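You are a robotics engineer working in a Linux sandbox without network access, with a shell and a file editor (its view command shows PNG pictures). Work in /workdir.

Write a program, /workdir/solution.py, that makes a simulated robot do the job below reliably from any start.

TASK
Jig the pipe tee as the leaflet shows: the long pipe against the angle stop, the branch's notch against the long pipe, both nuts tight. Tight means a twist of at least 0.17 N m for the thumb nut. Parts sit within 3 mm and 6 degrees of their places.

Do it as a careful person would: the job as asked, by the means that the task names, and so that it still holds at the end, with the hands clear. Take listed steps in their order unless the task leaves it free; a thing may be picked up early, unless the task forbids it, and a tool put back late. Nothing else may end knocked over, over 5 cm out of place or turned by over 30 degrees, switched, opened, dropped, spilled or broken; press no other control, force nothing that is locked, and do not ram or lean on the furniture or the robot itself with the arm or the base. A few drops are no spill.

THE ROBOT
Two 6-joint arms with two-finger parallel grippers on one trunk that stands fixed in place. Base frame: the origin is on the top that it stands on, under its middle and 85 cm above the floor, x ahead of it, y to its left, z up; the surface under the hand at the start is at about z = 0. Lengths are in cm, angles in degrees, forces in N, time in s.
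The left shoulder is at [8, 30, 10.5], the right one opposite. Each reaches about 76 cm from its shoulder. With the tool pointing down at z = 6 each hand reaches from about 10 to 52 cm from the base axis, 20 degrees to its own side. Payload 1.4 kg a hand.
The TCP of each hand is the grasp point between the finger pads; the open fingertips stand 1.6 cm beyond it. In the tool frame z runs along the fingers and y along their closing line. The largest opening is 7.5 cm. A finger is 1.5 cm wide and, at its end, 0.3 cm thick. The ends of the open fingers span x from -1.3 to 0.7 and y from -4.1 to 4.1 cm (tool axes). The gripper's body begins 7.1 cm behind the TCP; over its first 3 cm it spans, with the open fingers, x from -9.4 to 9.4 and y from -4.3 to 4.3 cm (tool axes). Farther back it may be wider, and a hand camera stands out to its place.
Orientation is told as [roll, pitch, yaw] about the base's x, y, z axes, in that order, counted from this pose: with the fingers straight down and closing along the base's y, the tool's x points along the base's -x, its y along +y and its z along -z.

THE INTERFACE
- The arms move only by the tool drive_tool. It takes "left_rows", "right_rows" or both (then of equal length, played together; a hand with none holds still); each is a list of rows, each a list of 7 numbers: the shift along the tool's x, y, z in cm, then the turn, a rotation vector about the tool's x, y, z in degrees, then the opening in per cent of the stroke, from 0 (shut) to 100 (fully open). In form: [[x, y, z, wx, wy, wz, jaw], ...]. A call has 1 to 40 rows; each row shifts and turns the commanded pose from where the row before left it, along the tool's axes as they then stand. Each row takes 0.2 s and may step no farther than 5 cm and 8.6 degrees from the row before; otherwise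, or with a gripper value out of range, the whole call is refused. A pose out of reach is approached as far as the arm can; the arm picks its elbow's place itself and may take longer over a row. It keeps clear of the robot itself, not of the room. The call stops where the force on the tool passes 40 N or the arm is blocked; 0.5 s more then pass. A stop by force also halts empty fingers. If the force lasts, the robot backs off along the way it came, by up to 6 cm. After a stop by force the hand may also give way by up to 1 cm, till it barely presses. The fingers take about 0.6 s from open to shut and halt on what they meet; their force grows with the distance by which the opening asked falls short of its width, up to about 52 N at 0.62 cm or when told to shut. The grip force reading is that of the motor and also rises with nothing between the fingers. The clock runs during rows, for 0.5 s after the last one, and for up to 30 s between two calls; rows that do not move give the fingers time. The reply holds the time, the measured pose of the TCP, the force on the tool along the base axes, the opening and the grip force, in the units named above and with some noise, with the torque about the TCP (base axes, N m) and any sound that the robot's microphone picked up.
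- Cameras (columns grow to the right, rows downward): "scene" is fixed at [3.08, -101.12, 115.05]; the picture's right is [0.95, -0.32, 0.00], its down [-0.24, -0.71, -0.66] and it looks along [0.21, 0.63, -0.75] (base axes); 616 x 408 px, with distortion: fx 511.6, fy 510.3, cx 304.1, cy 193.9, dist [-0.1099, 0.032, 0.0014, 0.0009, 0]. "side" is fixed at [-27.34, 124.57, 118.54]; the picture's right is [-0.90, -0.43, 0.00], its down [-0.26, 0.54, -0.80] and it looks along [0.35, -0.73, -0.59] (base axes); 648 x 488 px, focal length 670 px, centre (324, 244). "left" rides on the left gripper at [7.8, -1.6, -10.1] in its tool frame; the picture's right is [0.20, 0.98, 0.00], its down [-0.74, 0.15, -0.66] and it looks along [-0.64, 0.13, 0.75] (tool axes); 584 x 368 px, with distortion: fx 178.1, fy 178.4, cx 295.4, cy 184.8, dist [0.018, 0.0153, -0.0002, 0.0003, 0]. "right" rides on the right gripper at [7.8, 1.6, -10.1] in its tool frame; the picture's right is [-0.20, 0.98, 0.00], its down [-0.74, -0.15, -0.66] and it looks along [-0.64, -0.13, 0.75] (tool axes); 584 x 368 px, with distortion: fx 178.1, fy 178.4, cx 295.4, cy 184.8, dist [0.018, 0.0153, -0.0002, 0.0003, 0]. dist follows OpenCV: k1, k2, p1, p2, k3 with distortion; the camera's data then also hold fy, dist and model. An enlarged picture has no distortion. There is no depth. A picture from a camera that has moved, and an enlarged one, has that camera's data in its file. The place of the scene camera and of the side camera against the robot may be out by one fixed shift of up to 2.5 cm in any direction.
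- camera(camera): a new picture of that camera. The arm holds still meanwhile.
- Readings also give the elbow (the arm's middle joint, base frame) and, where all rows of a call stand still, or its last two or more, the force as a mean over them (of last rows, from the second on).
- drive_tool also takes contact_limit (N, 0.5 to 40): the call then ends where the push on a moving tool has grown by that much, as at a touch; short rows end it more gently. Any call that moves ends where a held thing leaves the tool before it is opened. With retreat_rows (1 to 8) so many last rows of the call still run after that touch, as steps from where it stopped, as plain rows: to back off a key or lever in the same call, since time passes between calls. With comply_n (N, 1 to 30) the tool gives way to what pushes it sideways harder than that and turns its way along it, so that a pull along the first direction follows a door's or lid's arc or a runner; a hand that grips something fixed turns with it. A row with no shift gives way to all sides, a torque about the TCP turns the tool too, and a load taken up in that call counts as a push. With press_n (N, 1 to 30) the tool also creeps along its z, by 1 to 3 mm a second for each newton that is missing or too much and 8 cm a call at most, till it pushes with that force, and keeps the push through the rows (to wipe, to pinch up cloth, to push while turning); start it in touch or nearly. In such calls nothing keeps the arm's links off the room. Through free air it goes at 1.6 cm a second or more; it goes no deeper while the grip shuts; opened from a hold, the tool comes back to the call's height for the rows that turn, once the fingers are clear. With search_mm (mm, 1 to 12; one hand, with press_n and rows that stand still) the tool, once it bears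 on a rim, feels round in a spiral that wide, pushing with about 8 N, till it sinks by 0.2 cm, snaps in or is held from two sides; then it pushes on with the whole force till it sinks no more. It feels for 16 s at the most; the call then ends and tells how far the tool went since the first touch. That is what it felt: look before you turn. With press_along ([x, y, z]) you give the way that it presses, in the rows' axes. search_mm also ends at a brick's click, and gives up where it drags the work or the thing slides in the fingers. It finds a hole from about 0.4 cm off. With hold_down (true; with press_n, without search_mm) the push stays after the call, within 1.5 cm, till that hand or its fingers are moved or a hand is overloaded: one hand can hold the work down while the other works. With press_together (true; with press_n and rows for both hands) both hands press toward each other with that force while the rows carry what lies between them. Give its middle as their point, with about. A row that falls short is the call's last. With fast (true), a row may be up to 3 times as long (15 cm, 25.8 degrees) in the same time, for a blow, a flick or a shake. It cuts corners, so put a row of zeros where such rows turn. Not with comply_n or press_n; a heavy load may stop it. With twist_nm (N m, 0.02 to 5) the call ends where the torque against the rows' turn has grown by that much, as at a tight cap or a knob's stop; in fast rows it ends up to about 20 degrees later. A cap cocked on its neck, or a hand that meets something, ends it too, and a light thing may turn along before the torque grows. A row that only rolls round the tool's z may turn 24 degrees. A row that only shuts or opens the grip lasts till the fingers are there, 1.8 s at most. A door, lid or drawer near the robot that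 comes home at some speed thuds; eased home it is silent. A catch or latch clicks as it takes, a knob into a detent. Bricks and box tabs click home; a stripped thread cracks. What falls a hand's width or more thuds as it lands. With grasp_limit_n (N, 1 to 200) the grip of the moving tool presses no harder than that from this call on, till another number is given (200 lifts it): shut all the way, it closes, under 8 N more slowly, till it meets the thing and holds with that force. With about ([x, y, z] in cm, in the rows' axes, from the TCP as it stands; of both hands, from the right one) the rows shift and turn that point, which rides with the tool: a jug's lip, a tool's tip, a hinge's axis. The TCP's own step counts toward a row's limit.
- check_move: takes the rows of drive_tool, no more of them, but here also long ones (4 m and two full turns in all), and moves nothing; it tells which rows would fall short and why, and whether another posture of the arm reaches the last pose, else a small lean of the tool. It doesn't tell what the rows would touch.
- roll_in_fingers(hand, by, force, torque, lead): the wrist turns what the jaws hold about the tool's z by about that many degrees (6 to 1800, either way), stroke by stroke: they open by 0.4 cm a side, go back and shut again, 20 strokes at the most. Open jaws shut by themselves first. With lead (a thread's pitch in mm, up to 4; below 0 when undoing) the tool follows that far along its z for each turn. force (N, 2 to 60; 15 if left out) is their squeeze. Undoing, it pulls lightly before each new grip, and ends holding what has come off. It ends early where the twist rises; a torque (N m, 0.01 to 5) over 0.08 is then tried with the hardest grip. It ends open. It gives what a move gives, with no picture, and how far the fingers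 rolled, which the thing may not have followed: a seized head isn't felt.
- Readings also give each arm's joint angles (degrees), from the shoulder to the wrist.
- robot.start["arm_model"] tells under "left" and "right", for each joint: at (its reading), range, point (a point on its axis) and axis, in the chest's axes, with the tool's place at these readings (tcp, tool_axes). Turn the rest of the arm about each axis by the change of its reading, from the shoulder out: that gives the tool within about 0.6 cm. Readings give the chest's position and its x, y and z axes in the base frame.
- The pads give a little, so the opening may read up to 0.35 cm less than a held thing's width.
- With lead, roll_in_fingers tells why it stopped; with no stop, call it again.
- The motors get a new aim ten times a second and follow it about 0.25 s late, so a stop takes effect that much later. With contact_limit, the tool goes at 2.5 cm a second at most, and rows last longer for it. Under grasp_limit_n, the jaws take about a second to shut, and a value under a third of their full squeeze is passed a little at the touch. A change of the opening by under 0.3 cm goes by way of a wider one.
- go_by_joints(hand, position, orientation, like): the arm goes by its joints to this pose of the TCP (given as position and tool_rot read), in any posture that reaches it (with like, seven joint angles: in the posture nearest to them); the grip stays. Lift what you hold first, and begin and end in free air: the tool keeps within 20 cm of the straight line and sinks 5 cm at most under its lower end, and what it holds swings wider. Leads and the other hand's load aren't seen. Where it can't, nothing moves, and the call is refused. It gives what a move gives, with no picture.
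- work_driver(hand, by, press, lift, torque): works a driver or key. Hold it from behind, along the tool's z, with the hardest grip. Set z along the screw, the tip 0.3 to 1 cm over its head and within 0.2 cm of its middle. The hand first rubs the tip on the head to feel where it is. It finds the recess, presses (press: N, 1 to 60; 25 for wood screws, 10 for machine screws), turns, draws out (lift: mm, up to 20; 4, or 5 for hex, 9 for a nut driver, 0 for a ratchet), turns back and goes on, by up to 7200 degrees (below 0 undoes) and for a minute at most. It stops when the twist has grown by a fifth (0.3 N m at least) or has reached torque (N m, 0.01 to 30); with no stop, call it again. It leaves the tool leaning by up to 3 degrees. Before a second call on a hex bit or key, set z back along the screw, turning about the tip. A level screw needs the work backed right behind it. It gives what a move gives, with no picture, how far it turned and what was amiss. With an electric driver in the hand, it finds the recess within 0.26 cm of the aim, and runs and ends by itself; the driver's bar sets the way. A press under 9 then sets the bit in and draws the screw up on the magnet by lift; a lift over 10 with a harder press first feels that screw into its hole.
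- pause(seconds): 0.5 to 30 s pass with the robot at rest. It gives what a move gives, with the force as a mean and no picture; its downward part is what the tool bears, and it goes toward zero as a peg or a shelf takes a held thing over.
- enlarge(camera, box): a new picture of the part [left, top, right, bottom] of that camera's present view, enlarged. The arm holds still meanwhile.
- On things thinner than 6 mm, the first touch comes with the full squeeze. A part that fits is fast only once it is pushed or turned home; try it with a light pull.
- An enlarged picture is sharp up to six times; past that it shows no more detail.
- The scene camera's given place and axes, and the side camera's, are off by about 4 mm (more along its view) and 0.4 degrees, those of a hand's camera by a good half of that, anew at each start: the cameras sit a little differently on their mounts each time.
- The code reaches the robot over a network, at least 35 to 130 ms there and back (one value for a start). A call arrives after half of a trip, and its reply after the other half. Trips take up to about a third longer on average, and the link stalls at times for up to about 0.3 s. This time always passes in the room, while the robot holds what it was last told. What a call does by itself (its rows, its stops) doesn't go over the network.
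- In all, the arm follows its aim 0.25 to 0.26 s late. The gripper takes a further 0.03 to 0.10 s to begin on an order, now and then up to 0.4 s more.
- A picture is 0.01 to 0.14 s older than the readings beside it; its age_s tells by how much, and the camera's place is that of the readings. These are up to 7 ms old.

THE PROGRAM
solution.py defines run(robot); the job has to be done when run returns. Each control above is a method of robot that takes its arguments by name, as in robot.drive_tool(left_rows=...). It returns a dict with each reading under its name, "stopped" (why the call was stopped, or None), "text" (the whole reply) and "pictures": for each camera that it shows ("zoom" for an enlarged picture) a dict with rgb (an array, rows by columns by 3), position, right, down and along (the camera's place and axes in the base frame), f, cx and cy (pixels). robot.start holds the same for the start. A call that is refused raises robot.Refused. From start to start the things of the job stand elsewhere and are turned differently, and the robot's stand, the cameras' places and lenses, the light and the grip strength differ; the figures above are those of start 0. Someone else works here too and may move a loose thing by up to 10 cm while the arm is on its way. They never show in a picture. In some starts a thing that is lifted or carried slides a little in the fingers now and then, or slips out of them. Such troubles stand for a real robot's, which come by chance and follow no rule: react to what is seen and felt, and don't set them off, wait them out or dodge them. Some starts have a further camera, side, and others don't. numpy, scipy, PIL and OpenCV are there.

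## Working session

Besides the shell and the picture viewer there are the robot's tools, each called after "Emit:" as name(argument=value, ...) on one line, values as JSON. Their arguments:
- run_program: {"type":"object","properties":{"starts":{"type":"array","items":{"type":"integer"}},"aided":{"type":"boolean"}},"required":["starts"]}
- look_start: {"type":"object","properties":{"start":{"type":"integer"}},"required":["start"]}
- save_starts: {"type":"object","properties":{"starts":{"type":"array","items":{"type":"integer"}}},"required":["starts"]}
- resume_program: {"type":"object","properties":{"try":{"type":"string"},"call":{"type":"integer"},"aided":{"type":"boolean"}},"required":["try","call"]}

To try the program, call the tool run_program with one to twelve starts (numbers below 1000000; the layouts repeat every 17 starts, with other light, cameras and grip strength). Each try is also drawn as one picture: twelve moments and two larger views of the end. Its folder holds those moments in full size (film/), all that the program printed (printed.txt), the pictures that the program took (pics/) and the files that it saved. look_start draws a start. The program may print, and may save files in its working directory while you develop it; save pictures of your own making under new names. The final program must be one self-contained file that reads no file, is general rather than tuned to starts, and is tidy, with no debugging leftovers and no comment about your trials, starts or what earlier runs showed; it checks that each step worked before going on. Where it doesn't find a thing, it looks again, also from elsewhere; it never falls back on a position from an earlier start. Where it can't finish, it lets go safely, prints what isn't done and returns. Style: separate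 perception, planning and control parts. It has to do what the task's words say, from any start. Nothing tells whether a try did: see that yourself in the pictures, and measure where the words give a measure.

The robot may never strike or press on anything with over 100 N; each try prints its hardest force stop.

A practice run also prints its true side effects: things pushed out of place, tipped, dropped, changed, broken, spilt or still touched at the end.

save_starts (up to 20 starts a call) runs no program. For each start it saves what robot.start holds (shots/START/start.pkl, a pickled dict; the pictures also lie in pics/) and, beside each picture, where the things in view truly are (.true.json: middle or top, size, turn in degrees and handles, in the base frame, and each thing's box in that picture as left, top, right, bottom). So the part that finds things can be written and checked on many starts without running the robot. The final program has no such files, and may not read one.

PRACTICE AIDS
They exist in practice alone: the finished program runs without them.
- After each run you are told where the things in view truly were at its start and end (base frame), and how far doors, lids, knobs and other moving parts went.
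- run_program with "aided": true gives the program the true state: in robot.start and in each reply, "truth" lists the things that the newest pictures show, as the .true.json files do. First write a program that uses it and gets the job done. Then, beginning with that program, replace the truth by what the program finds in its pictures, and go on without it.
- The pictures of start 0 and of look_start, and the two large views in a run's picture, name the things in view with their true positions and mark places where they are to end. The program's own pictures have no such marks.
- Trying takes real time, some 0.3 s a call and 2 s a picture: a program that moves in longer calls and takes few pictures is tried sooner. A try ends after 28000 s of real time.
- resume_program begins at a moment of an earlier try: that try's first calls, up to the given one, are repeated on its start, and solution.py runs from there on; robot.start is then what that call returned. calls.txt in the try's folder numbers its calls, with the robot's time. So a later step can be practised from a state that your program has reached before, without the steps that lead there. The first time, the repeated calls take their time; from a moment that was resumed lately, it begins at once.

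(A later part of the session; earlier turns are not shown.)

```bash
cd /workdir; cat src/a_geometry.py src/b_shapes.py src/c_parts.py
```

```text
"""Jig a pipe tee on a fixture plate with two arms.

The parts of this file: geometry, models, perception, planning, control, and the job itself.
Lengths are in cm and angles in radians unless a name or comment says degrees. A pose is a 4 x 4 matrix.
The world frame is the base frame, shifted so that the fixture plate stands where it was first seen.
"""
import copy
import functools
import itertools

import cv2
import numpy as np
from scipy import ndimage
from scipy.spatial import ConvexHull
from scipy.spatial.transform import Rotation

HANDS = ("left", "right")
X, Y, Z = np.eye(3)
DEG = np.pi / 180
TOOL_DOWN = np.diag([-1.0, 1.0, -1.0])


class Trouble(Exception):
    """Something did not go as planned; the step is to be tried afresh."""


class Lost(Trouble):
    """A part is not where it was believed to be."""

    def __init__(self, part):
        super().__init__(f"a {part.kind.name} is not where it was")
        self.part = part


# ============================================================================
# Geometry
# ============================================================================

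def norm(vectors):
    return np.linalg.norm(vectors, axis=-1)


def unit(vectors):
    return np.asarray(vectors, float) / np.maximum(norm(vectors), 1e-12)[..., None]


def ramp(values, low, high):
    return np.clip((values - low) / (high - low), 0, 1)


def rot(vector):
    """Rotation matrix of a rotation vector."""
    return cv2.Rodrigues(np.asarray(vector, float).reshape(3))[0]


def rotations(axis, angles):
    """Rotation matrices about one axis for an array of angles."""
    k = np.cross(np.eye(3), axis)
    angles = np.asarray(angles, float)[..., None, None]
    return np.eye(3) + np.sin(angles) * k + (1 - np.cos(angles)) * (k @ k)


def frame(rotation=np.eye(3), position=np.zeros(3)):
    pose = np.zeros(np.broadcast_shapes(np.shape(rotation)[:-2], np.shape(position)[:-1]) + (4, 4))
    pose[..., :3, :3], pose[..., :3, 3], pose[..., 3, 3] = rotation, position, 1
    return pose


def shift(x=0.0, y=0.0, z=0.0):
    return frame(position=(x, y, z))


def spin(axis, degrees):
    return frame(rotations(axis, np.asarray(degrees) * DEG))


def inverse(pose):
    back = np.swapaxes(pose[..., :3, :3], -1, -2)
    return frame(back, -(back @ pose[..., :3, 3:])[..., 0])


def apply(pose, points):
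    """Points (or one point) in the parent frame of a pose (or of each pose of an array)."""
    origin = pose[..., :3, 3] if np.ndim(points) == 1 else pose[..., None, :3, 3]
    return np.asarray(points, float) @ np.swapaxes(pose[..., :3, :3], -1, -2) + origin


def moved(pose, offset):
    """The pose, shifted along the axes of its parent frame."""
    return frame(pose[..., :3, :3], pose[..., :3, 3] + offset)


def levelled(pose, height):
    """The upright pose at a height with the same place and heading."""
    return moved(spin(Z, np.arctan2(pose[1, 0], pose[0, 0]) / DEG), np.r_[pose[:2, 3], height])


def nudge(pose, twist):
    """The pose, shifted by twist[:3] and turned about its own origin by twist[3:] (parent axes)."""
    return frame(rot(twist[3:]) @ pose[:3, :3], pose[:3, 3] + twist[:3])


def swung(pose, centre, turn):
    """The pose, turned by a rotation matrix (or by each of an array) about a point."""
    return frame(turn, centre - turn @ centre) @ pose


def difference(goal, pose):
    """The twist that nudges pose onto goal."""
    turn = goal[..., :3, :3] @ np.swapaxes(pose[..., :3, :3], -1, -2)
    vector = Rotation.from_matrix(turn.reshape(-1, 3, 3)).as_rotvec().reshape(turn.shape[:-1])
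    return np.concatenate([goal[..., :3, 3] - pose[..., :3, 3], vector], -1)


def gap(a, b):
    """Distance (cm) and angle (degrees) between two poses."""
    twist = difference(a, b)
    return norm(twist[..., :3]), norm(twist[..., 3:]) / DEG


def turn_between(a, b):
    """The smallest rotation that takes direction a to direction b."""
    a, b = unit(a), unit(b)
    axis = np.cross(a, b)
    if norm(axis) < 1e-9:
        axis = np.cross(a, X if abs(a[0]) < 0.9 else Y)
    return rot(unit(axis) * np.arccos(np.clip(a @ b, -1, 1)))


def angle_about(axis, a, b):
    """The turn about axis that takes a towards b."""
    return np.arctan2(np.cross(a, b) @ axis, np.sum(a * b, -1) - (a @ axis) * (b @ axis))


def reading_pose(reply, hand):
    turn = Rotation.from_euler("xyz", reply[hand + "_tool_rot"], degrees=True).as_matrix()
    return frame(turn @ TOOL_DOWN, reply[hand + "_position"])


class Kinematics:
    """One arm: a yaw joint, three parallel pitch joints and a two-joint wrist."""

    def __init__(self, model, chest):
        used = [i for i, (low, high) in enumerate(model["range"]) if high > low]
        self.zero = np.radians(model["at"])[used]
        self.limits = np.radians(model["range"])[used]
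        self.points = np.array(model["point"], float)[used] + chest
        self.axes = unit(np.array(model["axis"], float)[used])
        turn = Rotation.from_matrix(np.array(model["tool_axes"], float).T).as_matrix()
        self.tool = frame(turn, np.array(model["tcp"]) + chest)
        along = np.linalg.lstsq(np.c_[self.axes[4], -self.axes[5]], self.points[5] - self.points[4], rcond=None)[0]
        self.wrist = self.points[4] + along[0] * self.axes[4]
        self.base = self.points[0] * [1, 1, 0]

    def links(self, joints):
        """The displacement of each link from the model's reference posture."""
        pose, out = np.eye(4), []
        for point, axis, angle in zip(self.points, self.axes, np.moveaxis(joints - self.zero, -1, 0)):
            pose = pose @ swung(np.eye(4), point, rotations(axis, angle))
            out.append(pose)
        return out

    def forward(self, joints):
        return self.links(joints)[-1] @ self.tool

    def margin(self, joints):
        """Degrees left to the nearest joint limit."""
        return np.minimum(joints - self.limits[:, 0], self.limits[:, 1] - joints).min(-1) / DEG

    def eased(self, joints, margin):
        """The joint angles, kept so many degrees from their limits."""
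        return np.clip(joints, self.limits[:, 0] + margin * DEG, self.limits[:, 1] - margin * DEG)

    def solve(self, poses):
        """Joint angles for poses, regardless of the joints' limits, and whether the arm is long enough."""
        p, a = self.points, self.axes
        move = poses @ inverse(self.tool)
        wrist = apply(move, self.wrist)
        yaw = angle_about(a[0], self.wrist - p[0], wrist - p[0])
        back = rotations(a[0], -yaw)
        wrist = np.einsum("...ij,...j->...i", back, wrist - p[0]) + p[0]
        turn = back @ move[..., :3, :3]
        roll_axis = turn @ a[5]
        sine, cosine = a[1] @ np.cross(a[4], a[5]), a[1] @ a[5]
        side = np.sign(sine) * (np.arcsin(np.clip(roll_axis @ a[1], -1, 1)) - np.arctan2(cosine, abs(sine)))
        side_turn = rotations(a[4], side)
        pitch = angle_about(a[1], side_turn @ a[5], roll_axis)
        pitch_turn = rotations(a[1], pitch)
        rest = np.swapaxes(pitch_turn @ side_turn, -1, -2) @ turn
        roll = angle_about(a[5], a[4], rest @ a[4])
        reach = wrist - pitch_turn @ (self.wrist - p[3]) - p[1]
        upper, fore = p[2] - p[1], p[3] - p[2]
        bend_cosine = (norm(reach) ** 2 - upper @ upper - fore @ fore) / (2 * norm(upper) * norm(fore))
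        bend = angle_about(a[1], upper, fore)
        elbow = np.sign(bend) * np.arccos(np.clip(bend_cosine, -1, 1)) - bend
        shoulder = angle_about(a[1], upper + rotations(a[1], elbow) @ fore, reach)
        change = np.stack([yaw, shoulder, elbow, pitch - shoulder - elbow, side, roll], -1)
        middle = self.limits.mean(1)
        return (self.zero + change - middle + np.pi) % (2 * np.pi) - np.pi + middle, np.abs(bend_cosine) < 0.95

    def torques(self, joints, load):
        """Roughly the torque (N m) that the arm's own weight and a load (kg) put on each joint."""
        links, p = self.links(joints), self.points
        hand = links[5] @ self.tool
        masses = ((1, 1.2, apply(links[1], (p[1] + p[2]) / 2)), (2, 1.0, apply(links[2], (p[2] + p[3]) / 2)),
                  (3, 0.5, apply(links[3], self.wrist)), (5, 0.9, apply(hand, np.array([-3.5, 0, -9]))),
                  (5, load, hand[..., :3, 3]))
        out = []
        for i, link in enumerate(links):
            lever = sum(np.asarray(mass)[..., None] * (at - apply(link, p[i])) for k, mass, at in masses if k >= i)
            out.append(0.0981 * np.sum(np.cross(lever, -Z) * (link[..., :3, :3] @ self.axes[i]), -1))
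        return np.stack(out, -1)


# ============================================================================
# Models of the parts and of the gripper
# ============================================================================

class Solid:
    """A convex body, kept as its corners and its face planes."""

    def __init__(self, corners, planes=None):
        self.corners = np.asarray(corners, float)
        if planes is None:
            planes = np.unique(ConvexHull(self.corners).equations.round(5), axis=0)
        self.planes = planes
        self.low, self.high = self.corners.min(0), self.corners.max(0)

    def at(self, pose):
        normals = self.planes[:, :3] @ pose[:3, :3].T
        return Solid(apply(pose, self.corners), np.c_[normals, self.planes[:, 3] - normals @ pose[:3, 3]])

    def distance(self, points):
        """A lower bound on each point's distance; negative inside."""
        return (points @ self.planes[:, :3].T + self.planes[:, 3]).max(-1)

    def blocks(self, eye, points, margin=-0.03):
        """Whether the body, grown by margin, cuts the line from the eye to each point."""
        start = self.planes[:, :3] @ eye + self.planes[:, 3] - margin
        slope = (points - eye) @ self.planes[:, :3].T
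        crossing = -start / np.where(np.abs(slope) < 1e-9, 1e-9, slope)
        enter = np.where(slope <= -1e-9, crossing, 0).max(1)
        leave = np.where(slope > -1e-9, crossing, 1).min(1)
        return np.maximum(enter, 0) < np.minimum(leave, 1)


def box(xs, ys, zs):
    return Solid(lattice(xs, ys, zs))


def ring(radius, z, x=0.0, y=0.0, count=20):
    angles = (np.arange(count) + 0.5) * 2 * np.pi / count
    return np.c_[x + radius * np.cos(angles), y + radius * np.sin(angles), np.full(count, float(z))]


def drum(radius, z0, z1, x=0.0, y=0.0):
    return Solid(np.r_[ring(radius, z0, x, y), ring(radius, z1, x, y)])


def lattice(xs, ys, zs):
    return np.array(list(itertools.product(xs, ys, zs)), float)


def nearby(solids, point, reach):
    return [solid for solid in solids if solid.distance(point) < reach]


def overlap(points, solids, margin):
    """For each row of points, whether a good share of them lies in the solids grown by a margin."""
    if not solids:
        return np.zeros(points.shape[:-2], bool)
    return (np.min([solid.distance(points) for solid in solids], 0) < margin).mean(-1) > 0.15


class Shape:
    """What a thing looks like: convex solids, sharp edges, and round rods whose outline depends on the view."""

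    def __init__(self, spacing=0.2):
        self.spacing = spacing
        self.chamfer = 0.0
        self.solids, self.painted, self.rods = [], [], []
        self.screens = self.solids  # what hides its own edges
        self.points, self.tangents, self.outward = np.zeros((3, 0, 3))

    def add_solid(self, solid, painted=True):
        self.solids.append(solid)
        if painted:
            self.painted.append(solid)

    def add_samples(self, points, tangents, outward=0.0):
        self.points = np.r_[self.points, points]
        self.tangents = np.r_[self.tangents, unit(np.broadcast_to(tangents, points.shape))]
        self.outward = np.r_[self.outward, np.broadcast_to(outward, points.shape)]

    def add_edge(self, a, b, outward=0.0, spacing=None):
        a, b = np.array(a, float), np.array(b, float)
        count = max(1, round(norm(b - a) / (spacing or self.spacing)))
        self.add_samples(a + np.outer((np.arange(count) + 0.5) / count, b - a), b - a, outward)

    def add_circle(self, radius, z, x=0.0, y=0.0, dark_inside=False):
        points = ring(radius, z, x, y, max(16, round(2 * np.pi * radius / self.spacing)))
        radial = unit(points - [x, y, z])
        self.add_samples(points, np.cross(Z, radial), -radial if dark_inside else 0.0)

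    def add_prism(self, outline, pieces, half, axis):
        """An outline of (u, z) corners, drawn out to both sides along axis; pieces lists its convex parts."""
        across = Y if axis[0] else X
        corners = np.array([u * across + z * Z for u, z in outline])
        for a, b in zip(corners, np.roll(corners, -1, 0)):
            self.add_edge(a - half * axis, a + half * axis)
            for side in (-half, half):
                self.add_edge(a + side * axis, b + side * axis)
        for piece in pieces:
            ends = np.array([u * across + z * Z for u, z in piece])
            self.add_solid(Solid(np.r_[ends - half * axis, ends + half * axis]))

    def add_rod(self, radius, z0, z1, x=0.0, y=0.0, painted=True):
        self.add_solid(drum(radius, z0, z1, x, y), painted)
        self.rods.append((np.array([x, y, z0]), np.array([x, y, z1]), radius))

    def corners(self):
        return np.concatenate([solid.corners for solid in self.solids])

    def skin(self):
        """Points on the surface, for keeping the thing clear of others."""
        rings = [ring(radius, z, *a[:2], count=10) for a, b, radius in self.rods for z in np.arange(a[2], b[2], 0.7)]
        return np.concatenate([self.corners, self.points[::3], *rings])

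    def core(self):
        """Points inside the painted solids."""
        points = np.random.default_rng(0).uniform(self.corners.min(0), self.corners.max(0), (1500, 3))
        return points[np.min([solid.distance(points) for solid in self.painted], 0) < -0.1][:150]

    def probes(self):
        """A point deep inside the paint, and points inside and just outside it with weights for and against."""
        painted = np.concatenate([solid.corners for solid in self.painted])
        points = np.random.default_rng(0).uniform(painted.min(0) - 1.2, painted.max(0) + 1.2, (4000, 3))
        distance = np.min([solid.distance(points) for solid in self.painted], 0)
        inside, outside = points[distance < -0.1][:90], points[(distance > 0.5) & (distance < 1.2)][:90]
        anchor = points[np.argmin(distance + 0.1 * norm(points - inside.mean(0)))]
        return anchor, np.r_[inside, outside], np.r_[np.full(len(inside), 1 / len(inside)),
                                                     np.full(len(outside), -1 / len(outside))]

    def samples(self, eye):
        """Edge points, tangents and outward directions, with the rods' outlines as seen from the eye."""
        points, tangents = [self.points], [self.tangents]
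        if self.chamfer:
            # Seen from low down, the near rim of a chamfered hole hides the chamfer's lower edge.
< truncated lines 353-414 >
...]
    return shape


def vee_shape():
    """A vee block, from the middle of its underside, long along x."""
    shape = Shape()
    half = [(3.64, 0), (3.64, 2.97), (1.8, 2.97), (0, 1.19)]
    other = [(-u, z) for u, z in half]
    shape.add_prism(half + other[-2::-1], [half + [(0, 0)], other + [(0, 0)]], 1.385, Y)
    for x in (-2.5, 2.5):
        shape.add_solid(drum(0.78, -PEG_LENGTH, 0, x), painted=False)
    return shape


def stop_shape():
    """The angle stop, from the underside between its holes, long along x, its wall towards -y."""
    shape = Shape()
    foot = [(1.66, 0), (1.66, 1.18), (-2.45, 1.18), (-2.45, 0)]
    wall = [(-1.71, 0), (-1.71, 4.6), (-2.45, 4.6), (-2.45, 0)]
    shape.add_prism(foot[:2] + [(-1.71, 1.18)] + wall[1:], [foot, wall], 3.64, X)
    for x in (-2.5, 2.5):
        shape.add_circle(0.8, 1.18, x)
    return shape


def pin_shape():
    """A locking pin, from its tip."""
    shape = Shape(0.12)
    shape.add_rod(0.97, 2.95, 5.45)
    shape.add_solid(Solid(np.r_[ring(0.97, 5.45), ring(0.8, 5.6)]))
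    shape.add_rod(1.1, SHANK_LENGTH, 2.95, painted=False)
    shape.add_rod(0.795, 0.0, SHANK_LENGTH, painted=False)
    for radius, z in ((0.8, 5.6), (0.97, 2.95), (1.1, 2.95), (1.1, SHANK_LENGTH), (0.795, 0.1)):
        shape.add_circle(radius, z)
    return shape


def nut_shape():
    """A thumb nut, from the underside of its collar."""
    shape = Shape(0.12)
    shape.add_rod(1.25, 0.48, 1.52)
    shape.add_solid(Solid(np.r_[ring(1.25, 1.52), ring(1.15, 1.6)]))
    shape.add_rod(0.78, 0.0, 0.48)
    for radius, z in ((1.15, 1.6), (0.45, 1.6), (1.24, 0.48), (0.78, 0.0), (0.45, 0.0)):
        shape.add_circle(radius, z)
    return shape


def clamp_shape():
    """The bridge clamp, from the middle of its top, long along x, with two teeth below."""
    shape = Shape()
    bar = [(-3.7, 0), (3.7, 0), (3.7, -1), (-3.7, -1)]
    shape.add_prism(bar, [bar], 1.1, Y)
    for side in (-1, 1):
        tooth = [(side * 0.73, -1), (side * 1.92, -2.12), (side * 1.97, -1)]
        shape.add_prism(tooth, [tooth], 1.1, Y)
        shape.add_circle(0.47, 0, side * 2.5)
    return shape


class Wall:
    """The wall of a pipe, from its middle, along z. A notch is at +z, with its two tongues towards +x and -x."""

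    def __init__(self, length, notched):
        self.end, self.notched = length / 2, notched

    def top(self, points):
        """Where the wall ends on the side of each point."""
        across = BORE_RADIUS * unit(points[..., :2])[..., 0]
        return self.end - self.notched * (np.sqrt(PIPE_RADIUS ** 2 - across ** 2) - TONGUE_GAP)

    def blocks(self, eye, points, margin=-0.03):
        sight = eye - points
        run = np.maximum(norm(sight[:, :2]) ** 2, 1e-9)
        middle = -np.sum(points[:, :2] * sight[:, :2], 1) / run
        blocked = np.zeros(len(points), bool)
        for radius, side in itertools.product((BORE_RADIUS - margin, PIPE_RADIUS + margin), (-1, 1)):
            square = middle ** 2 + (radius ** 2 - norm(points[:, :2]) ** 2) / run
            share = middle + side * np.sqrt(np.maximum(square, 0))
            crossing = points + share[:, None] * sight
            within = (crossing[:, 2] > -self.end - margin) & (crossing[:, 2] < self.top(crossing) + margin)
            blocked |= (square > 0) & (share > 0) & within
        return blocked


def pipe_shape(wall):
    shape = Shape(0.4)
    shape.screens = [wall]
    shape.add_rod(PIPE_RADIUS, -wall.end, wall.top(Y))
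    for radius in (BORE_RADIUS, PIPE_RADIUS):
        near, far = ring(radius, -wall.end, count=72), ring(radius, 0, count=72)
        far[:, 2] = wall.top(far)
        for rim in (near, far):
            shape.add_samples(rim, np.roll(rim, -1, 0) - np.roll(rim, 1, 0))
    if wall.notched:
        shape.add_solid(Solid(np.r_[far[::3], ring(PIPE_RADIUS, wall.end - PIPE_RADIUS, count=24)]))
    return shape


class Gripper:
    """The hand in the tool's frame: solids that hide things, and points that have to stay clear of things."""

    END = 1.6
    STROKE = 7.5
    # Cuts through a finger: z, x of its back as it is seen and as it bears on things, x of its front, thickness.
    CUTS = np.array([(END, -0.5, -0.7, 0.6, 0.3), (-0.6, -2.0, -2.8, 0.75, 0.65), (-4.2, -5.2, -6.3, 1.3, 2.3),
                     (-6.0, -9.4, -9.4, 1.5, 2.7)])
    BODY = (box((-9.4, 2.0), (-4.4, 4.4), (-8.5, -6.0)), drum(3.3, -24.0, -8.5, -4.4))

    def __init__(self):
        rows = []  # x, y, z, the finger's side, and the clearance that the point needs
        for z in (1.6, 1.2, 0.7, 0.1, -0.6, -1.3, -2.0, -2.8, -3.6, -4.4, -5.2, -6.0):
            x0, x1, thickness = (np.interp(-z, -self.CUTS[:, 0], self.CUTS[:, i]) for i in (2, 3, 4))
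            for x in np.linspace(x0, x1, int(np.clip((x1 - x0) / 0.6, 2, 7)) + 1):
                for y, side in itertools.product((0, thickness) if x in (x0, x1) else (thickness,), (-1, 1)):
                    rows.append((x, side * y, z, side, 0.4 * ramp(-z, 2.0, 6.0)))
        palm = lattice(np.linspace(-9.4, 2, 8), np.linspace(-4.4, 4.4, 7), [-6.8])
        camera = lattice((6.0, 7.7, 9.4), (-3, -1, 1, 3), (-8.7, -11.7))
        wrist = np.concatenate([ring(4.0, z, -4.4, count=8) for z in (-10, -14, -19, -24)])
        rows += [(*point, 0, 1.0) for point in np.r_[palm, camera, wrist]]
        self.shut, self.sides, self.allowance = (np.array(rows)[:, columns] for columns in (slice(3), 3, 4))

    def points(self, opening):
        return self.shut + np.multiply.outer(np.multiply.outer(opening, self.sides / 2), Y)

    def solids(self, opening):
        solids = list(self.BODY)
        for side in (-1, 1):
            cuts = [lattice((x0, x1), side * (opening / 2 + np.array([0, thickness])), [z])
                    for z, x0, _, x1, thickness in self.CUTS]
            solids += [Solid(np.r_[a, b]) for a, b in zip(cuts, cuts[1:])]
        return solids


GRIPPER = Gripper()
PLATE, PLATE_MARKS, BOARD = plate_shape(), plate_marks_shape(), board_shape()


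class Kind:
    """A type of part: how it looks, which turns leave it the same, how it can rest and how it can be held.

    A grip is (point between the pads, closing line, width, how far the fingertips reach past the point, cost).
    """

    def __init__(self, name, shape, colour, mass, symmetries, ups, grips):
        self.name, self.shape, self.colour, self.mass = name, shape, colour, mass
        self.symmetries, self.grips = np.array(symmetries), grips
        self.is_pipe = colour == "steel"
        self.middle = (shape.corners.min(0) + shape.corners.max(0)) / 2
        self.rests = [frame(turn_between(up, Z), -(shape.corners @ unit(up)).min() * Z) for up in ups]

    def __repr__(self):
        return self.name

    def grasps(self):
        """Tool poses in the part's frame, each with its width and its cost."""
        found = []
        for (point, closing, width, depth, cost), side in itertools.product(self.grips, (-1, 1)):
            first = unit(np.cross(closing, Y if abs(closing[1]) < 1e-3 else X if abs(closing[2]) > 0.5 else Z))
            for along in rotations(closing, np.arange(0, 360, 7.5) * DEG) @ first:
                axes = np.c_[np.cross(side * closing, along), side * closing, along]
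                tool = frame(axes, point + (depth - Gripper.END) * along)
                points = apply(tool, GRIPPER.points(width + 0.1))
                room = np.min([solid.distance(points) for solid in self.shape.solids], 0)
                if np.all(room > np.where(GRIPPER.sides, 0.0, 0.7)):
                    found.append((tool, width, cost))
        return tuple(np.array(column) for column in zip(*found))

    def attitudes(self):
        """The turns in which it may lie, finely enough for a search."""
        step = 15 / 2 ** int(np.log2(max(norm(self.shape.corners - self.middle).max() / 2.8, 1)))
        found = np.zeros((0, 4, 4))
        for rest, yaw in itertools.product(self.rests, np.arange(0, 360, step)):
            turn = spin(Z, yaw) @ frame(rest[:3, :3])
            if not np.any(np.abs(found[:, None] - turn @ self.symmetries).max((2, 3)) < 0.01):
                found = np.r_[found, [turn]]
        return found

    def unlike(self, poses, other):
        """How far, at the most, its corners lie apart between each of the poses and the other."""
        corners = self.region(np.eye(4), 0.0)
        twins = apply(other @ self.symmetries, corners)
        return norm(apply(poses, corners)[..., None, :, :] - twins).max(-1).min(-1)

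    def laid_flat(self, pose):
        """The pose, turned into the nearest way of resting on something level if that is close."""
        ups = np.concatenate([rest[2, :3] @ self.symmetries[:, :3, :3] for rest in self.rests]) @ pose[:3, :3].T
        up = ups[np.argmax(ups[:, 2])]
        if abs(up @ pose[:3, 2]) < 0.01 and self.is_pipe:
            up = unit(Z - pose[:3, 2] * pose[2, 2])
        return swung(pose, apply(pose, self.middle), turn_between(up, Z)) if up[2] > np.cos(5 * DEG) else pose

    def region(self, pose, margin):
        """The corners of a box around a part."""
        return apply(pose, lattice(*zip(self.shape.corners.min(0) - margin, self.shape.corners.max(0) + margin)))

    def stiffness(self, pose, ends_in_view=True):
        """An information matrix that keeps a fit from the motions that the pictures do not show."""
        blind = self.is_pipe and not ends_in_view
        return prior_information((99, 99, 0.01 if blind else 99, 999, 999,
                                  0.01 if blind or len(self.symmetries) > 2 else 999), pose)

    def nearest(self, pose, other):
        """Of the poses that look the same as pose, the one nearest to the other."""
        twins = pose @ self.symmetries
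        return twins[np.argmin(gap(twins, other)[1])]


HALF_TURNS, ALL_TURNS = spin(Z, [0, 180]), spin(Z, np.arange(0, 360, 15))
STOP = Kind("angle stop", stop_shape(), "orange", 0.15, [np.eye(4)], [Z, Y, X, -X, (0, -0.68, -0.73)],
            [((x, -2.1, 3.2), Y, 0.8, 0.9, 0.3 * abs(x)) for x in (-2.2, 0, 2.2)]
            + [((x, 0.6, 0.6), Z, 1.2, 0.7, 0.3 * abs(x)) for x in (-2.2, 0, 2.2)])
PIN = Kind("locking pin", pin_shape(), "red", 0.05, ALL_TURNS, [Z, X, -Z],
           [((0, 0, 4.3), Y, 1.92, 0.9, 0.0), ((0, 0, 4.4), Y, 1.92, 0.5, 0.6)])
VEE = Kind("vee block", vee_shape(), "blue", 0.18, HALF_TURNS, [Z, Y, X, -Z],
           [((0, 0, 0.9), Y, 2.8, 0.35, 0.0), ((2.6, 0, 1.7), Y, 2.8, 0.8, 0.3), ((2.8, 0, 2.3), Y, 2.8, 0.5, 1.0),
            ((2.5, 0, 0.9), Z, 4.2, 0.6, 0.0)])
LONG_PIPE = Kind("long pipe", pipe_shape(Wall(LONG_LENGTH, False)), "steel", 0.5,
                 np.r_[ALL_TURNS, spin(X, 180) @ ALL_TURNS], [X],
                 [((0, 0, z), Y, 2 * PIPE_RADIUS, 0.8, 0.6 * z) for z in (0, 1.5)])
BRANCH = Kind("branch pipe", pipe_shape(Wall(BRANCH_LENGTH, True)), "steel", 0.23, HALF_TURNS,
              [X, (1, 1, 0), Y, (-1, 1, 0), Z],
              [((0, 0, z), turn[:3, 1], 2 * PIPE_RADIUS, 0.8, 0.3 * abs(z + 0.3))
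               for z in (-3.8, -0.3, 2.0) for turn in ALL_TURNS[:12]])
CLAMP = Kind("bridge clamp", clamp_shape(), "yellow", 0.06, HALF_TURNS, [Z, (0.42, 0, 0.91), -Z, Y, X],
             [((0, 0, -0.5), Y, 2.2, 0.25, 0.5), ((1.5, 0, -0.6), Y, 2.2, 0.5, 0.0), ((1.6, 0, -0.5), Y, 2.2, 0.2, 1.0),
              ((0, 0, -0.3), Y, 2.2, 0.12, 2.0), ((0, 0, -0.5), Z, 1.0, 0.5, 0.0), ((3.0, 0, -0.5), Z, 1.0, 0.5, 0.5)])
NUT = Kind("thumb nut", nut_shape(), "brass", 0.04, ALL_TURNS, [Z, -Z, X], [((0, 0, 1.05), Y, 2.48, 0.55, 0.0)])
KINDS = (STOP, VEE, PIN, CLAMP, NUT, LONG_PIPE, BRANCH)  # the plainest to see first


class Step:
    """One line of the leaflet: a kind of part, its seat in the plate's frame, the height above the seat at which it
    meets its holes or guides, and the way (if any) that it is then slid against its neighbour."""

    def __init__(self, name, kind, seat, entry, slide=np.zeros(3)):
        self.name, self.kind, self.seat, self.entry, self.slide = name, kind, seat, entry, slide


STEPS = (
    Step("the angle stop", STOP, shift(5, 12.5), 0.0),
    Step("the first locking pin", PIN, shift(7.5, 12.5, 1.2 - SHANK_LENGTH), SHANK_LENGTH),
    Step("the second locking pin", PIN, shift(2.5, 12.5, 1.2 - SHANK_LENGTH), SHANK_LENGTH),
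    Step("the vee block at the stop", VEE, shift(5, 7.5), PEG_LENGTH),
    Step("the vee block behind the studs", VEE, shift(5, -12.5), PEG_LENGTH),
    Step("the branch's vee block", VEE, shift(-2.5, 0) @ spin(Z, 90), PEG_LENGTH),
    Step("the long pipe", LONG_PIPE, shift(5, 10 - LONG_LENGTH / 2, PIPE_HEIGHT) @ spin(X, -90), 5.2, 1.3 * Y),
    Step("the branch", BRANCH, shift(5 - TONGUE_GAP - BRANCH_LENGTH / 2, 0, PIPE_HEIGHT) @ spin(Y, 90), 0.5, 1.5 * X),
    Step("the bridge clamp", CLAMP, shift(5, -7.5, CLAMP_HEIGHT), STUD_HEIGHT + 2.12 - CLAMP_HEIGHT),
    *(Step(f"the {name} thumb nut", NUT, shift(*stud, CLAMP_HEIGHT), STUD_HEIGHT - CLAMP_HEIGHT)
      for name, stud in zip(("first", "second"), STUDS)),
)


class Part:
    def __init__(self, kind, pose):
        self.kind, self.pose = kind, pose
        self.step = None  # the step that it has been seated for

    @property
    def middle(self):
        return apply(self.pose, self.kind.middle)

    def solids(self):
        return [solid.at(self.pose) for solid in self.kind.shape.solids]


class Scene:
    """What is known to stand on the table."""

    def __init__(self, plate):
        self.plate = plate
        self.boards, self.parts = [], []

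    def slabs(self):
        """The plate and the boards as solids."""
        return ([box((-10, 10), (-15, 15), (-PLATE_HEIGHT, 0)).at(self.plate)]
                + [box((-10, 10), (-13, 13), (-board[2, 3], 0)).at(board) for board in self.boards])

    def uprights(self, without=None):
        """The studs and the parts as solids."""
        return ([stud.at(self.plate) for stud in PLATE.solids]
                + [solid for part in self.parts if part is not without for solid in part.solids()])

    def settled(self, part):
        """A part's pose without the small errors that would have it float or sink, if it lies flat on something."""
        pose = part.kind.laid_flat(part.pose)
        feet = [min(apply(pose, solid.corners)[:, 2].min() for solid in solids)
                for solids in (part.kind.shape.solids, part.kind.shape.painted)]
        error = min((foot - level for foot in feet for level in self.levels(part.middle, 3.0)), key=abs)
        return moved(pose, -error * Z) if abs(error) < 0.5 else pose

    def levels(self, point, reach):
        """The heights of the surfaces within reach of a point."""
        away = [(slab.distance(np.r_[point[:2], slab.high[2] - reach]), slab.high[2]) for slab in self.slabs()]
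        table = [] if any(distance < -0.99 * reach for distance, _ in away) else [0.0]
        return table + [top for distance, top in away if distance < reach]
```

```bash
cd /workdir; tail -25 src/b_shapes.py; head -50 src/c_parts.py; cat src/d_vision.py
```

```text
        return anchor, np.r_[inside, outside], np.r_[np.full(len(inside), 1 / len(inside)),
                                                     np.full(len(outside), -1 / len(outside))]

    def samples(self, eye):
        """Edge points, tangents and outward directions, with the rods' outlines as seen from the eye."""
        points, tangents = [self.points], [self.tangents]
        if self.chamfer:
            # Seen from low down, the near rim of a chamfered hole hides the chamfer's lower edge.
            sight = eye - self.points
            hidden = (self.points[:, 2] < 0) & (-np.sum(sight * self.outward, 1) > sight[:, 2])
            points = [self.points + hidden[:, None] * self.chamfer * (Z - self.outward)]
        for a, b, radius in self.rods:
            axis = unit(b - a)
            toward = (eye - a) - ((eye - a) @ axis) * axis
            ratio = radius / max(norm(toward), 1e-6)
            count = max(1, round(norm(b - a) / self.spacing))
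            line = a + np.outer((np.arange(count) + 0.5) / count, b - a)
            for side in (-1, 1) if ratio < 1 else ():
                offset = ratio * unit(toward) + side * np.sqrt(1 - ratio ** 2) * np.cross(axis, unit(toward))
                points.append(line + radius * offset)
                tangents.append(np.tile(axis, (count, 1)))
        points = np.concatenate(points)
        outward = np.zeros_like(points)
        outward[:len(self.outward)] = self.outward
        return points, np.concatenate(tangents), outward


PITCH = 5.0           # of the plate's holes
PLATE_HEIGHT = 3.0    # of its top above the table
STUD_HEIGHT = 7.5     # above the plate
STUDS = ((2.5, -7.5), (7.5, -7.5))
HOLES = [at for at in itertools.product(PITCH * (np.arange(4) - 1.5), PITCH * (np.arange(6) - 2.5)) if at not in STUDS]
PEG_LENGTH, SHANK_LENGTH = 1.2, 2.6
PIPE_RADIUS, BORE_RADIUS = 1.685, 1.4
PIPE_HEIGHT = 1.2 + PIPE_RADIUS * np.sqrt(2)  # of a pipe's axis above the foot of its vee block
LONG_LENGTH, BRANCH_LENGTH = 24.5, 11.8
TONGUE_GAP = np.sqrt(PIPE_RADIUS ** 2 - BORE_RADIUS ** 2)  # from the tips of the notch to the axis of the long pipe
CLAMP_HEIGHT = PIPE_HEIGHT + PIPE_RADIUS + 1.05  # of the clamp's top above the plate


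def plate_shape():
    """The fixture plate, from the middle of its top; the studs stand towards +x and -y."""
    shape = Shape(0.3)
    shape.chamfer = 0.08
    for x, y in HOLES:
        shape.add_circle(0.81, -shape.chamfer, x, y, dark_inside=True)
    for side in (-1, 1):
        shape.add_edge([side * 10, -15, 0], [side * 10, 15, 0], side * X, 0.5)
        shape.add_edge([-10, side * 15, 0], [10, side * 15, 0], side * Y, 0.5)
    for x, y in STUDS:
        shape.add_solid(drum(0.45, 0, STUD_HEIGHT, x, y), painted=False)
    return shape


def plate_marks_shape():
    """What tells one end of the plate from the other: the studs, and the holes opposite them."""
    shape = Shape(0.3)
    for x, y in STUDS:
        shape.add_rod(0.4, 0, STUD_HEIGHT, x, y, painted=False)
        shape.add_circle(0.81, 0, -x, -y, dark_inside=True)
    return shape


def board_shape():
    """A wooden board, from the middle of its top."""
    shape = Shape(0.6)
    outline = [(-10, 0), (10, 0), (10, -1.5), (-10, -1.5)]
    shape.add_prism(outline, [outline], 13, Y)
    top = shape.points[:, 2] > -0.01
    shape.points, shape.tangents, shape.outward = shape.points[top], shape.tangents[top], shape.outward[top]
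    return shape


def vee_shape():
    """A vee block, from the middle of its underside, long along x."""


# ============================================================================
# Perception
# ============================================================================

COLOURS = {  # hue (degrees) and its tolerance, least saturation, least brightness
    "blue": (216, 24, 0.42, 0.10),
    "orange": (18, 12, 0.55, 0.16),
    "red": (358, 14, 0.48, 0.16),
    "yellow": (52, 15, 0.28, 0.22),
    "brass": (42, 17, 0.36, 0.10),
    "wood": (35, 18, 0.20, 0.20),
}


def colour_map(rgb, name):
    """How much each pixel looks like the named colour, from 0 to 1; for "bright", the brightness's logarithm."""
    hue, saturation, value = cv2.split(cv2.cvtColor(rgb, cv2.COLOR_RGB2HSV))
    if name == "bright":
        return np.log(value + 0.06)
    if name == "steel":
        return (1 - colour_map(rgb, "wood")) * ramp(value, 0.08, 0.2)
    middle, tolerance, least_saturation, least_value = COLOURS[name]
    off = np.abs((hue - middle + 180) % 360 - 180)
    share = (ramp(off, tolerance + 3, tolerance - 3) * ramp(value, least_value * 0.6, least_value * 1.4)
             * ramp(saturation, least_saturation - 0.08, least_saturation + 0.08))
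    if name == "orange":  # brightly lit, it turns paler and yellower
        share = np.maximum(share, ramp(value, 0.85, 0.95) * ramp(off, 18, 14) * ramp(saturation, 0.42, 0.5))
    if name == "yellow":
        share *= np.maximum(ramp(saturation, 0.46, 0.6), ramp(hue, 43, 48))
    if name == "brass":  # it is like wood, but stronger or yellower
        wood = (off < 15) & (saturation > 0.25) & (saturation < 0.48) & (value > 0.3) & (value < 0.95)
        if wood.mean() > 0.05:
            share *= np.maximum(ramp(saturation - np.median(saturation[wood]), 0.05, 0.11),
                                ramp(hue - np.median(hue[wood]), 3, 6))
    if name in ("yellow", "brass"):  # overexposed, these turn pale and greenish, and at last white
        pale = ramp(hue, 43, 48) * ramp(hue, 85, 75) * ramp(saturation, 0.02, 0.10)
        share = np.maximum(share, ramp(value, 0.88, 0.96) * np.maximum(pale, 0.45 * ramp(saturation, 0.08, 0.03)))
    return share.astype(np.float32)


def told_pose(picture):
    axes = np.c_[picture["right"], picture["down"], picture["along"]]
    return frame(Rotation.from_matrix(axes).as_matrix(), picture["position"])


def camera_matrix(picture):
    return np.array([[picture["f"], 0, picture["cx"] - 0.5],
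                     [0, picture.get("fy", picture["f"]), picture["cy"] - 0.5], [0, 0, 1]])


class View:
    """A picture without distortion, with its camera's pose and the solids that ride along with the camera."""

    def __init__(self, picture, pose=None, riders=()):
        matrix = camera_matrix(picture)
        self.focal, self.centre = np.diag(matrix)[:2], matrix[:2, 2]
        self.pose = told_pose(picture) if pose is None else pose
        self.riders = [solid.at(inverse(self.pose)) for solid in riders]
        rgb = np.ascontiguousarray(picture["rgb"], np.uint8)
        self.size = np.array(rgb.shape[1::-1])
        self.valid = np.pad(np.ones(self.size[::-1] - 6, np.float32), 3)
        if np.any(picture.get("dist", 0)):
            maps = cv2.initUndistortRectifyMap(matrix, np.array(picture["dist"], float), None, matrix,
                                               rgb.shape[1::-1], cv2.CV_32FC1)
            rgb = cv2.remap(rgb, *maps, cv2.INTER_CUBIC, borderMode=cv2.BORDER_REPLICATE)
            self.valid *= cv2.remap(self.valid, *maps, cv2.INTER_NEAREST)
        self.rgb = cv2.GaussianBlur(rgb.astype(np.float32) / 255, (0, 0), 0.7)
        self.maps = {}

    @property
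    def eye(self):
        return self.pose[:3, 3]

    def placed(self, pose):
        """The same picture, taken to be from another pose."""
        other = copy.copy(self)
        other.pose = pose
        return other

    def project(self, points):
        local = apply(inverse(self.pose), points)
        depth = local[..., 2]
        return local[..., :2] / np.maximum(depth, 0.05)[..., None] * self.focal + self.centre, depth

    def local_rays(self, pixels):
        flat = (np.asarray(pixels, float) - self.centre) / self.focal
        return np.concatenate([flat, np.ones_like(flat[..., :1])], -1)

    def on_level(self, pixels, z):
        rays = self.local_rays(pixels) @ self.pose[:3, :3].T
        return self.eye + rays * ((z - self.eye[2]) / np.minimum(rays[..., 2:], -1e-3))

    @staticmethod
    def read(image, pixels):
        flat = np.clip(pixels, -1, 5000).astype(np.float32).reshape(-1, pixels.shape[-2], 2)
        values = cv2.remap(image, flat[..., 0], flat[..., 1], cv2.INTER_LINEAR, borderMode=cv2.BORDER_REPLICATE)
        return values.reshape(pixels.shape[:-1] + image.shape[2:])

    def in_sight(self, points, hiders=()):
        pixels, depth = self.project(points)
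        seen = (depth > 2) & (self.read(self.valid, pixels) > 0.99)
        local = apply(inverse(self.pose), points)
        for solids, eye, ends in ((self.riders, np.zeros(3), local), (hiders, self.eye, points)):
            for solid in solids:
                seen[seen] = ~solid.blocks(eye, ends[seen], 0.08)
        return seen

    def colour(self, name):
        if name not in self.maps:
            self.maps[name] = colour_map(self.rgb, name)
        return self.maps[name]

    def free(self):
        """Where the picture shows the room rather than the hand."""
        if "free" not in self.maps:
            small = self.size // 4
            pixels = (lattice(range(small[0]), range(small[1]), [0])[:, :2] + 0.5) * self.size / small - 0.5
            ends, hidden = 40 * self.local_rays(pixels), np.zeros(len(pixels), bool)
            for solid in self.riders:
                hidden |= solid.blocks(np.zeros(3), ends, 0.2)
            shown = (~hidden).reshape(small).T.astype(np.float32)
            self.maps["free"] = self.valid * (cv2.resize(shown, self.rgb.shape[1::-1]) > 0.9)
        return self.maps["free"]

    def sample(self, colour, points):
        """The colour's map at an array of world points, and whether the picture shows each."""
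        pixels, depth = self.project(points)
        return self.read(self.colour(colour), pixels), self.read(self.free(), pixels) * (depth > 2)


class Fit:
    """The outcome of an edge fit: the pose, its information matrix, the share of the edges in sight that were found,
    and the number of edge points in sight."""

    def __init__(self, pose, information=np.zeros((6, 6)), support=0.0, count=0):
        self.pose, self.information, self.support, self.count = pose, information, support, count


def edge_evidence(view, shape, pose, colour, reach, pivot, hiders):
    """For each visible edge point: how a twist about the pivot moves it across the edge (pixels),
    where there are edges in the picture within reach (cm), and how likely each is."""
    eye = apply(inverse(pose), view.eye)
    points, tangents, outward = shape.samples(eye)
    keep = view.in_sight(apply(pose, points), hiders)
    for screen in shape.screens:
        keep[keep] = ~screen.blocks(eye, points[keep])
    keep &= norm(np.cross(tangents, unit(points - eye))) > 0.15
    points, tangents, outward = points[keep], tangents[keep], outward[keep]
    if len(points) < 4:
        return None
    across = unit(np.cross(tangents, points - eye))
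    outside = np.sign(np.sum(outward * across, 1))
    if shape.painted:
        covered = [np.any([solid.blocks(eye, eye + 3 * (points + side * 0.09 * across - eye), 0.0)
                           for solid in shape.painted], 0) for side in (-1, 1)]
        outside = covered[0].astype(float) - covered[1]

    world = apply(pose, points)
    pixels, depth = view.project(world)
    along = unit(view.project(apply(pose, points + 0.01 * tangents))[0] - pixels)
    normal = np.c_[-along[:, 1], along[:, 0]]
    normal *= np.sign(np.sum((view.project(apply(pose, points + 0.01 * across))[0] - pixels) * normal, 1))[:, None]
    scale = view.focal[0] / depth
    pull = np.c_[normal * view.focal, -np.sum(normal * (pixels - view.centre), 1)] / depth[:, None]
    pull = pull @ view.pose[:3, :3].T
    jacobian = np.c_[pull, np.cross(world - pivot, pull)]

    half = int(np.clip(np.ceil(reach * np.percentile(scale, 80)), 3, 45)) + 2
    steps = np.arange(-half, half + 1)
    spread = np.clip(0.05 * scale, 0.7, 2.0)[:, None] * along
    lines = pixels[:, None] + steps[:, None] * normal[:, None]
    lines = np.stack([lines - spread[:, None], lines, lines + spread[:, None]])
    profile = view.read(view.rgb, lines).mean(0)
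    change = np.gradient(profile, axis=1)
    slope = norm(change)
    if colour == "bright":
        slope *= change.sum(2) * outside[:, None] <= 0
    contrast = slope / (norm(profile) * 0.025 + 0.012)
    likely = contrast ** 2 / (contrast ** 2 + 1.5)
    tint = np.pad(view.read(view.colour(colour), lines).mean(0), ((0, 0), (2, 2)), "edge")
    drop = (tint[:, :-4] - tint[:, 4:]) * outside[:, None]
    plain = 0.75 if colour == "steel" else 0.12  # steel mirrors what is around it, so its colour tells little
    likely *= np.where(outside[:, None] != 0, plain + (1 - plain) * ramp(drop, 0.0, 0.5), 0.6)
    before, here, after = slope[:, :-2], slope[:, 1:-1], slope[:, 2:]
    peak = (here > before) & (here >= after) & np.all((lines[1] > 0) & (lines[1] < view.size - 1), -1)[:, 1:-1]
    offsets = steps[1:-1] + 0.5 * (before - after) / np.minimum(before - 2 * here + after, -1e-9) * peak
    likely = likely[:, 1:-1] * peak * (np.abs(steps[1:-1]) <= np.maximum(reach * scale, 3)[:, None] + 1)
    best = np.argsort(-likely, 1)[:, :5]
    expected = np.where(outside != 0, 1.0, 0.6)
    return jacobian, np.take_along_axis(offsets, best, 1), np.take_along_axis(likely, best, 1), scale, expected


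def prior_information(sigmas, axes=np.eye(4)):
    """Information matrix of a twist, from standard deviations in cm and degrees along a pose's axes."""
    axes = np.kron(np.eye(2), axes[:3, :3])
    return axes @ np.diag((np.array(sigmas, float) * [1, 1, 1, DEG, DEG, DEG]) ** -2.0) @ axes.T


def fit_shape(views, shape, pose, colour, prior, reaches=(0.8, 0.3, 0.12), pivot=None, hiders=(), mean=None):
    """Fit a shape's pose to the edges in the views. The prior holds for a twist about the pivot from the mean pose."""
    mean = pose if mean is None else mean
    to_pivot = inverse(mean) @ frame(position=mean[:3, 3] if pivot is None else pivot)
    result = Fit(pose)
    for reach in reaches:
        handle = pose @ to_pivot
        found = [edge_evidence(view, shape, pose, colour, reach, handle[:3, 3], hiders) for view in views]
        found = [item for item in found if item]
        if not found:
            return Fit(pose)
        jacobian, offsets, likely, scale, expected = (np.concatenate(column) for column in zip(*found))
        strayed = difference(handle, mean @ to_pivot)
        noise = np.hypot(0.6, 0.02 * scale)
        twist = np.zeros(6)
        for width in np.geomspace(reach * 0.6, reach * 0.2, 8):
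            sigma = np.maximum(width * scale, noise * 1.2)
            miss = offsets - (jacobian @ twist)[:, None]
            share = likely * np.exp(-0.5 * (miss / sigma[:, None]) ** 2)
            share /= share.sum(1, keepdims=True) + 0.15
            weight = share.sum(1) / np.maximum(sigma * 0.6, noise) ** 2 / 4
            aim = np.sum(share * offsets, 1) / np.maximum(share.sum(1), 1e-9)
            information = jacobian.T @ (jacobian * weight[:, None])
            twist = np.linalg.solve(information + prior, jacobian.T @ (weight * aim) - prior @ strayed)
        pose = nudge(handle, twist) @ inverse(to_pivot)
        miss = (offsets - (jacobian @ twist)[:, None]) / (noise * 1.6)[:, None]
        support = np.max(likely * np.exp(-0.5 * miss ** 2), 1).sum() / expected.sum()
        result = Fit(pose, information, support, len(scale))
    return result
```

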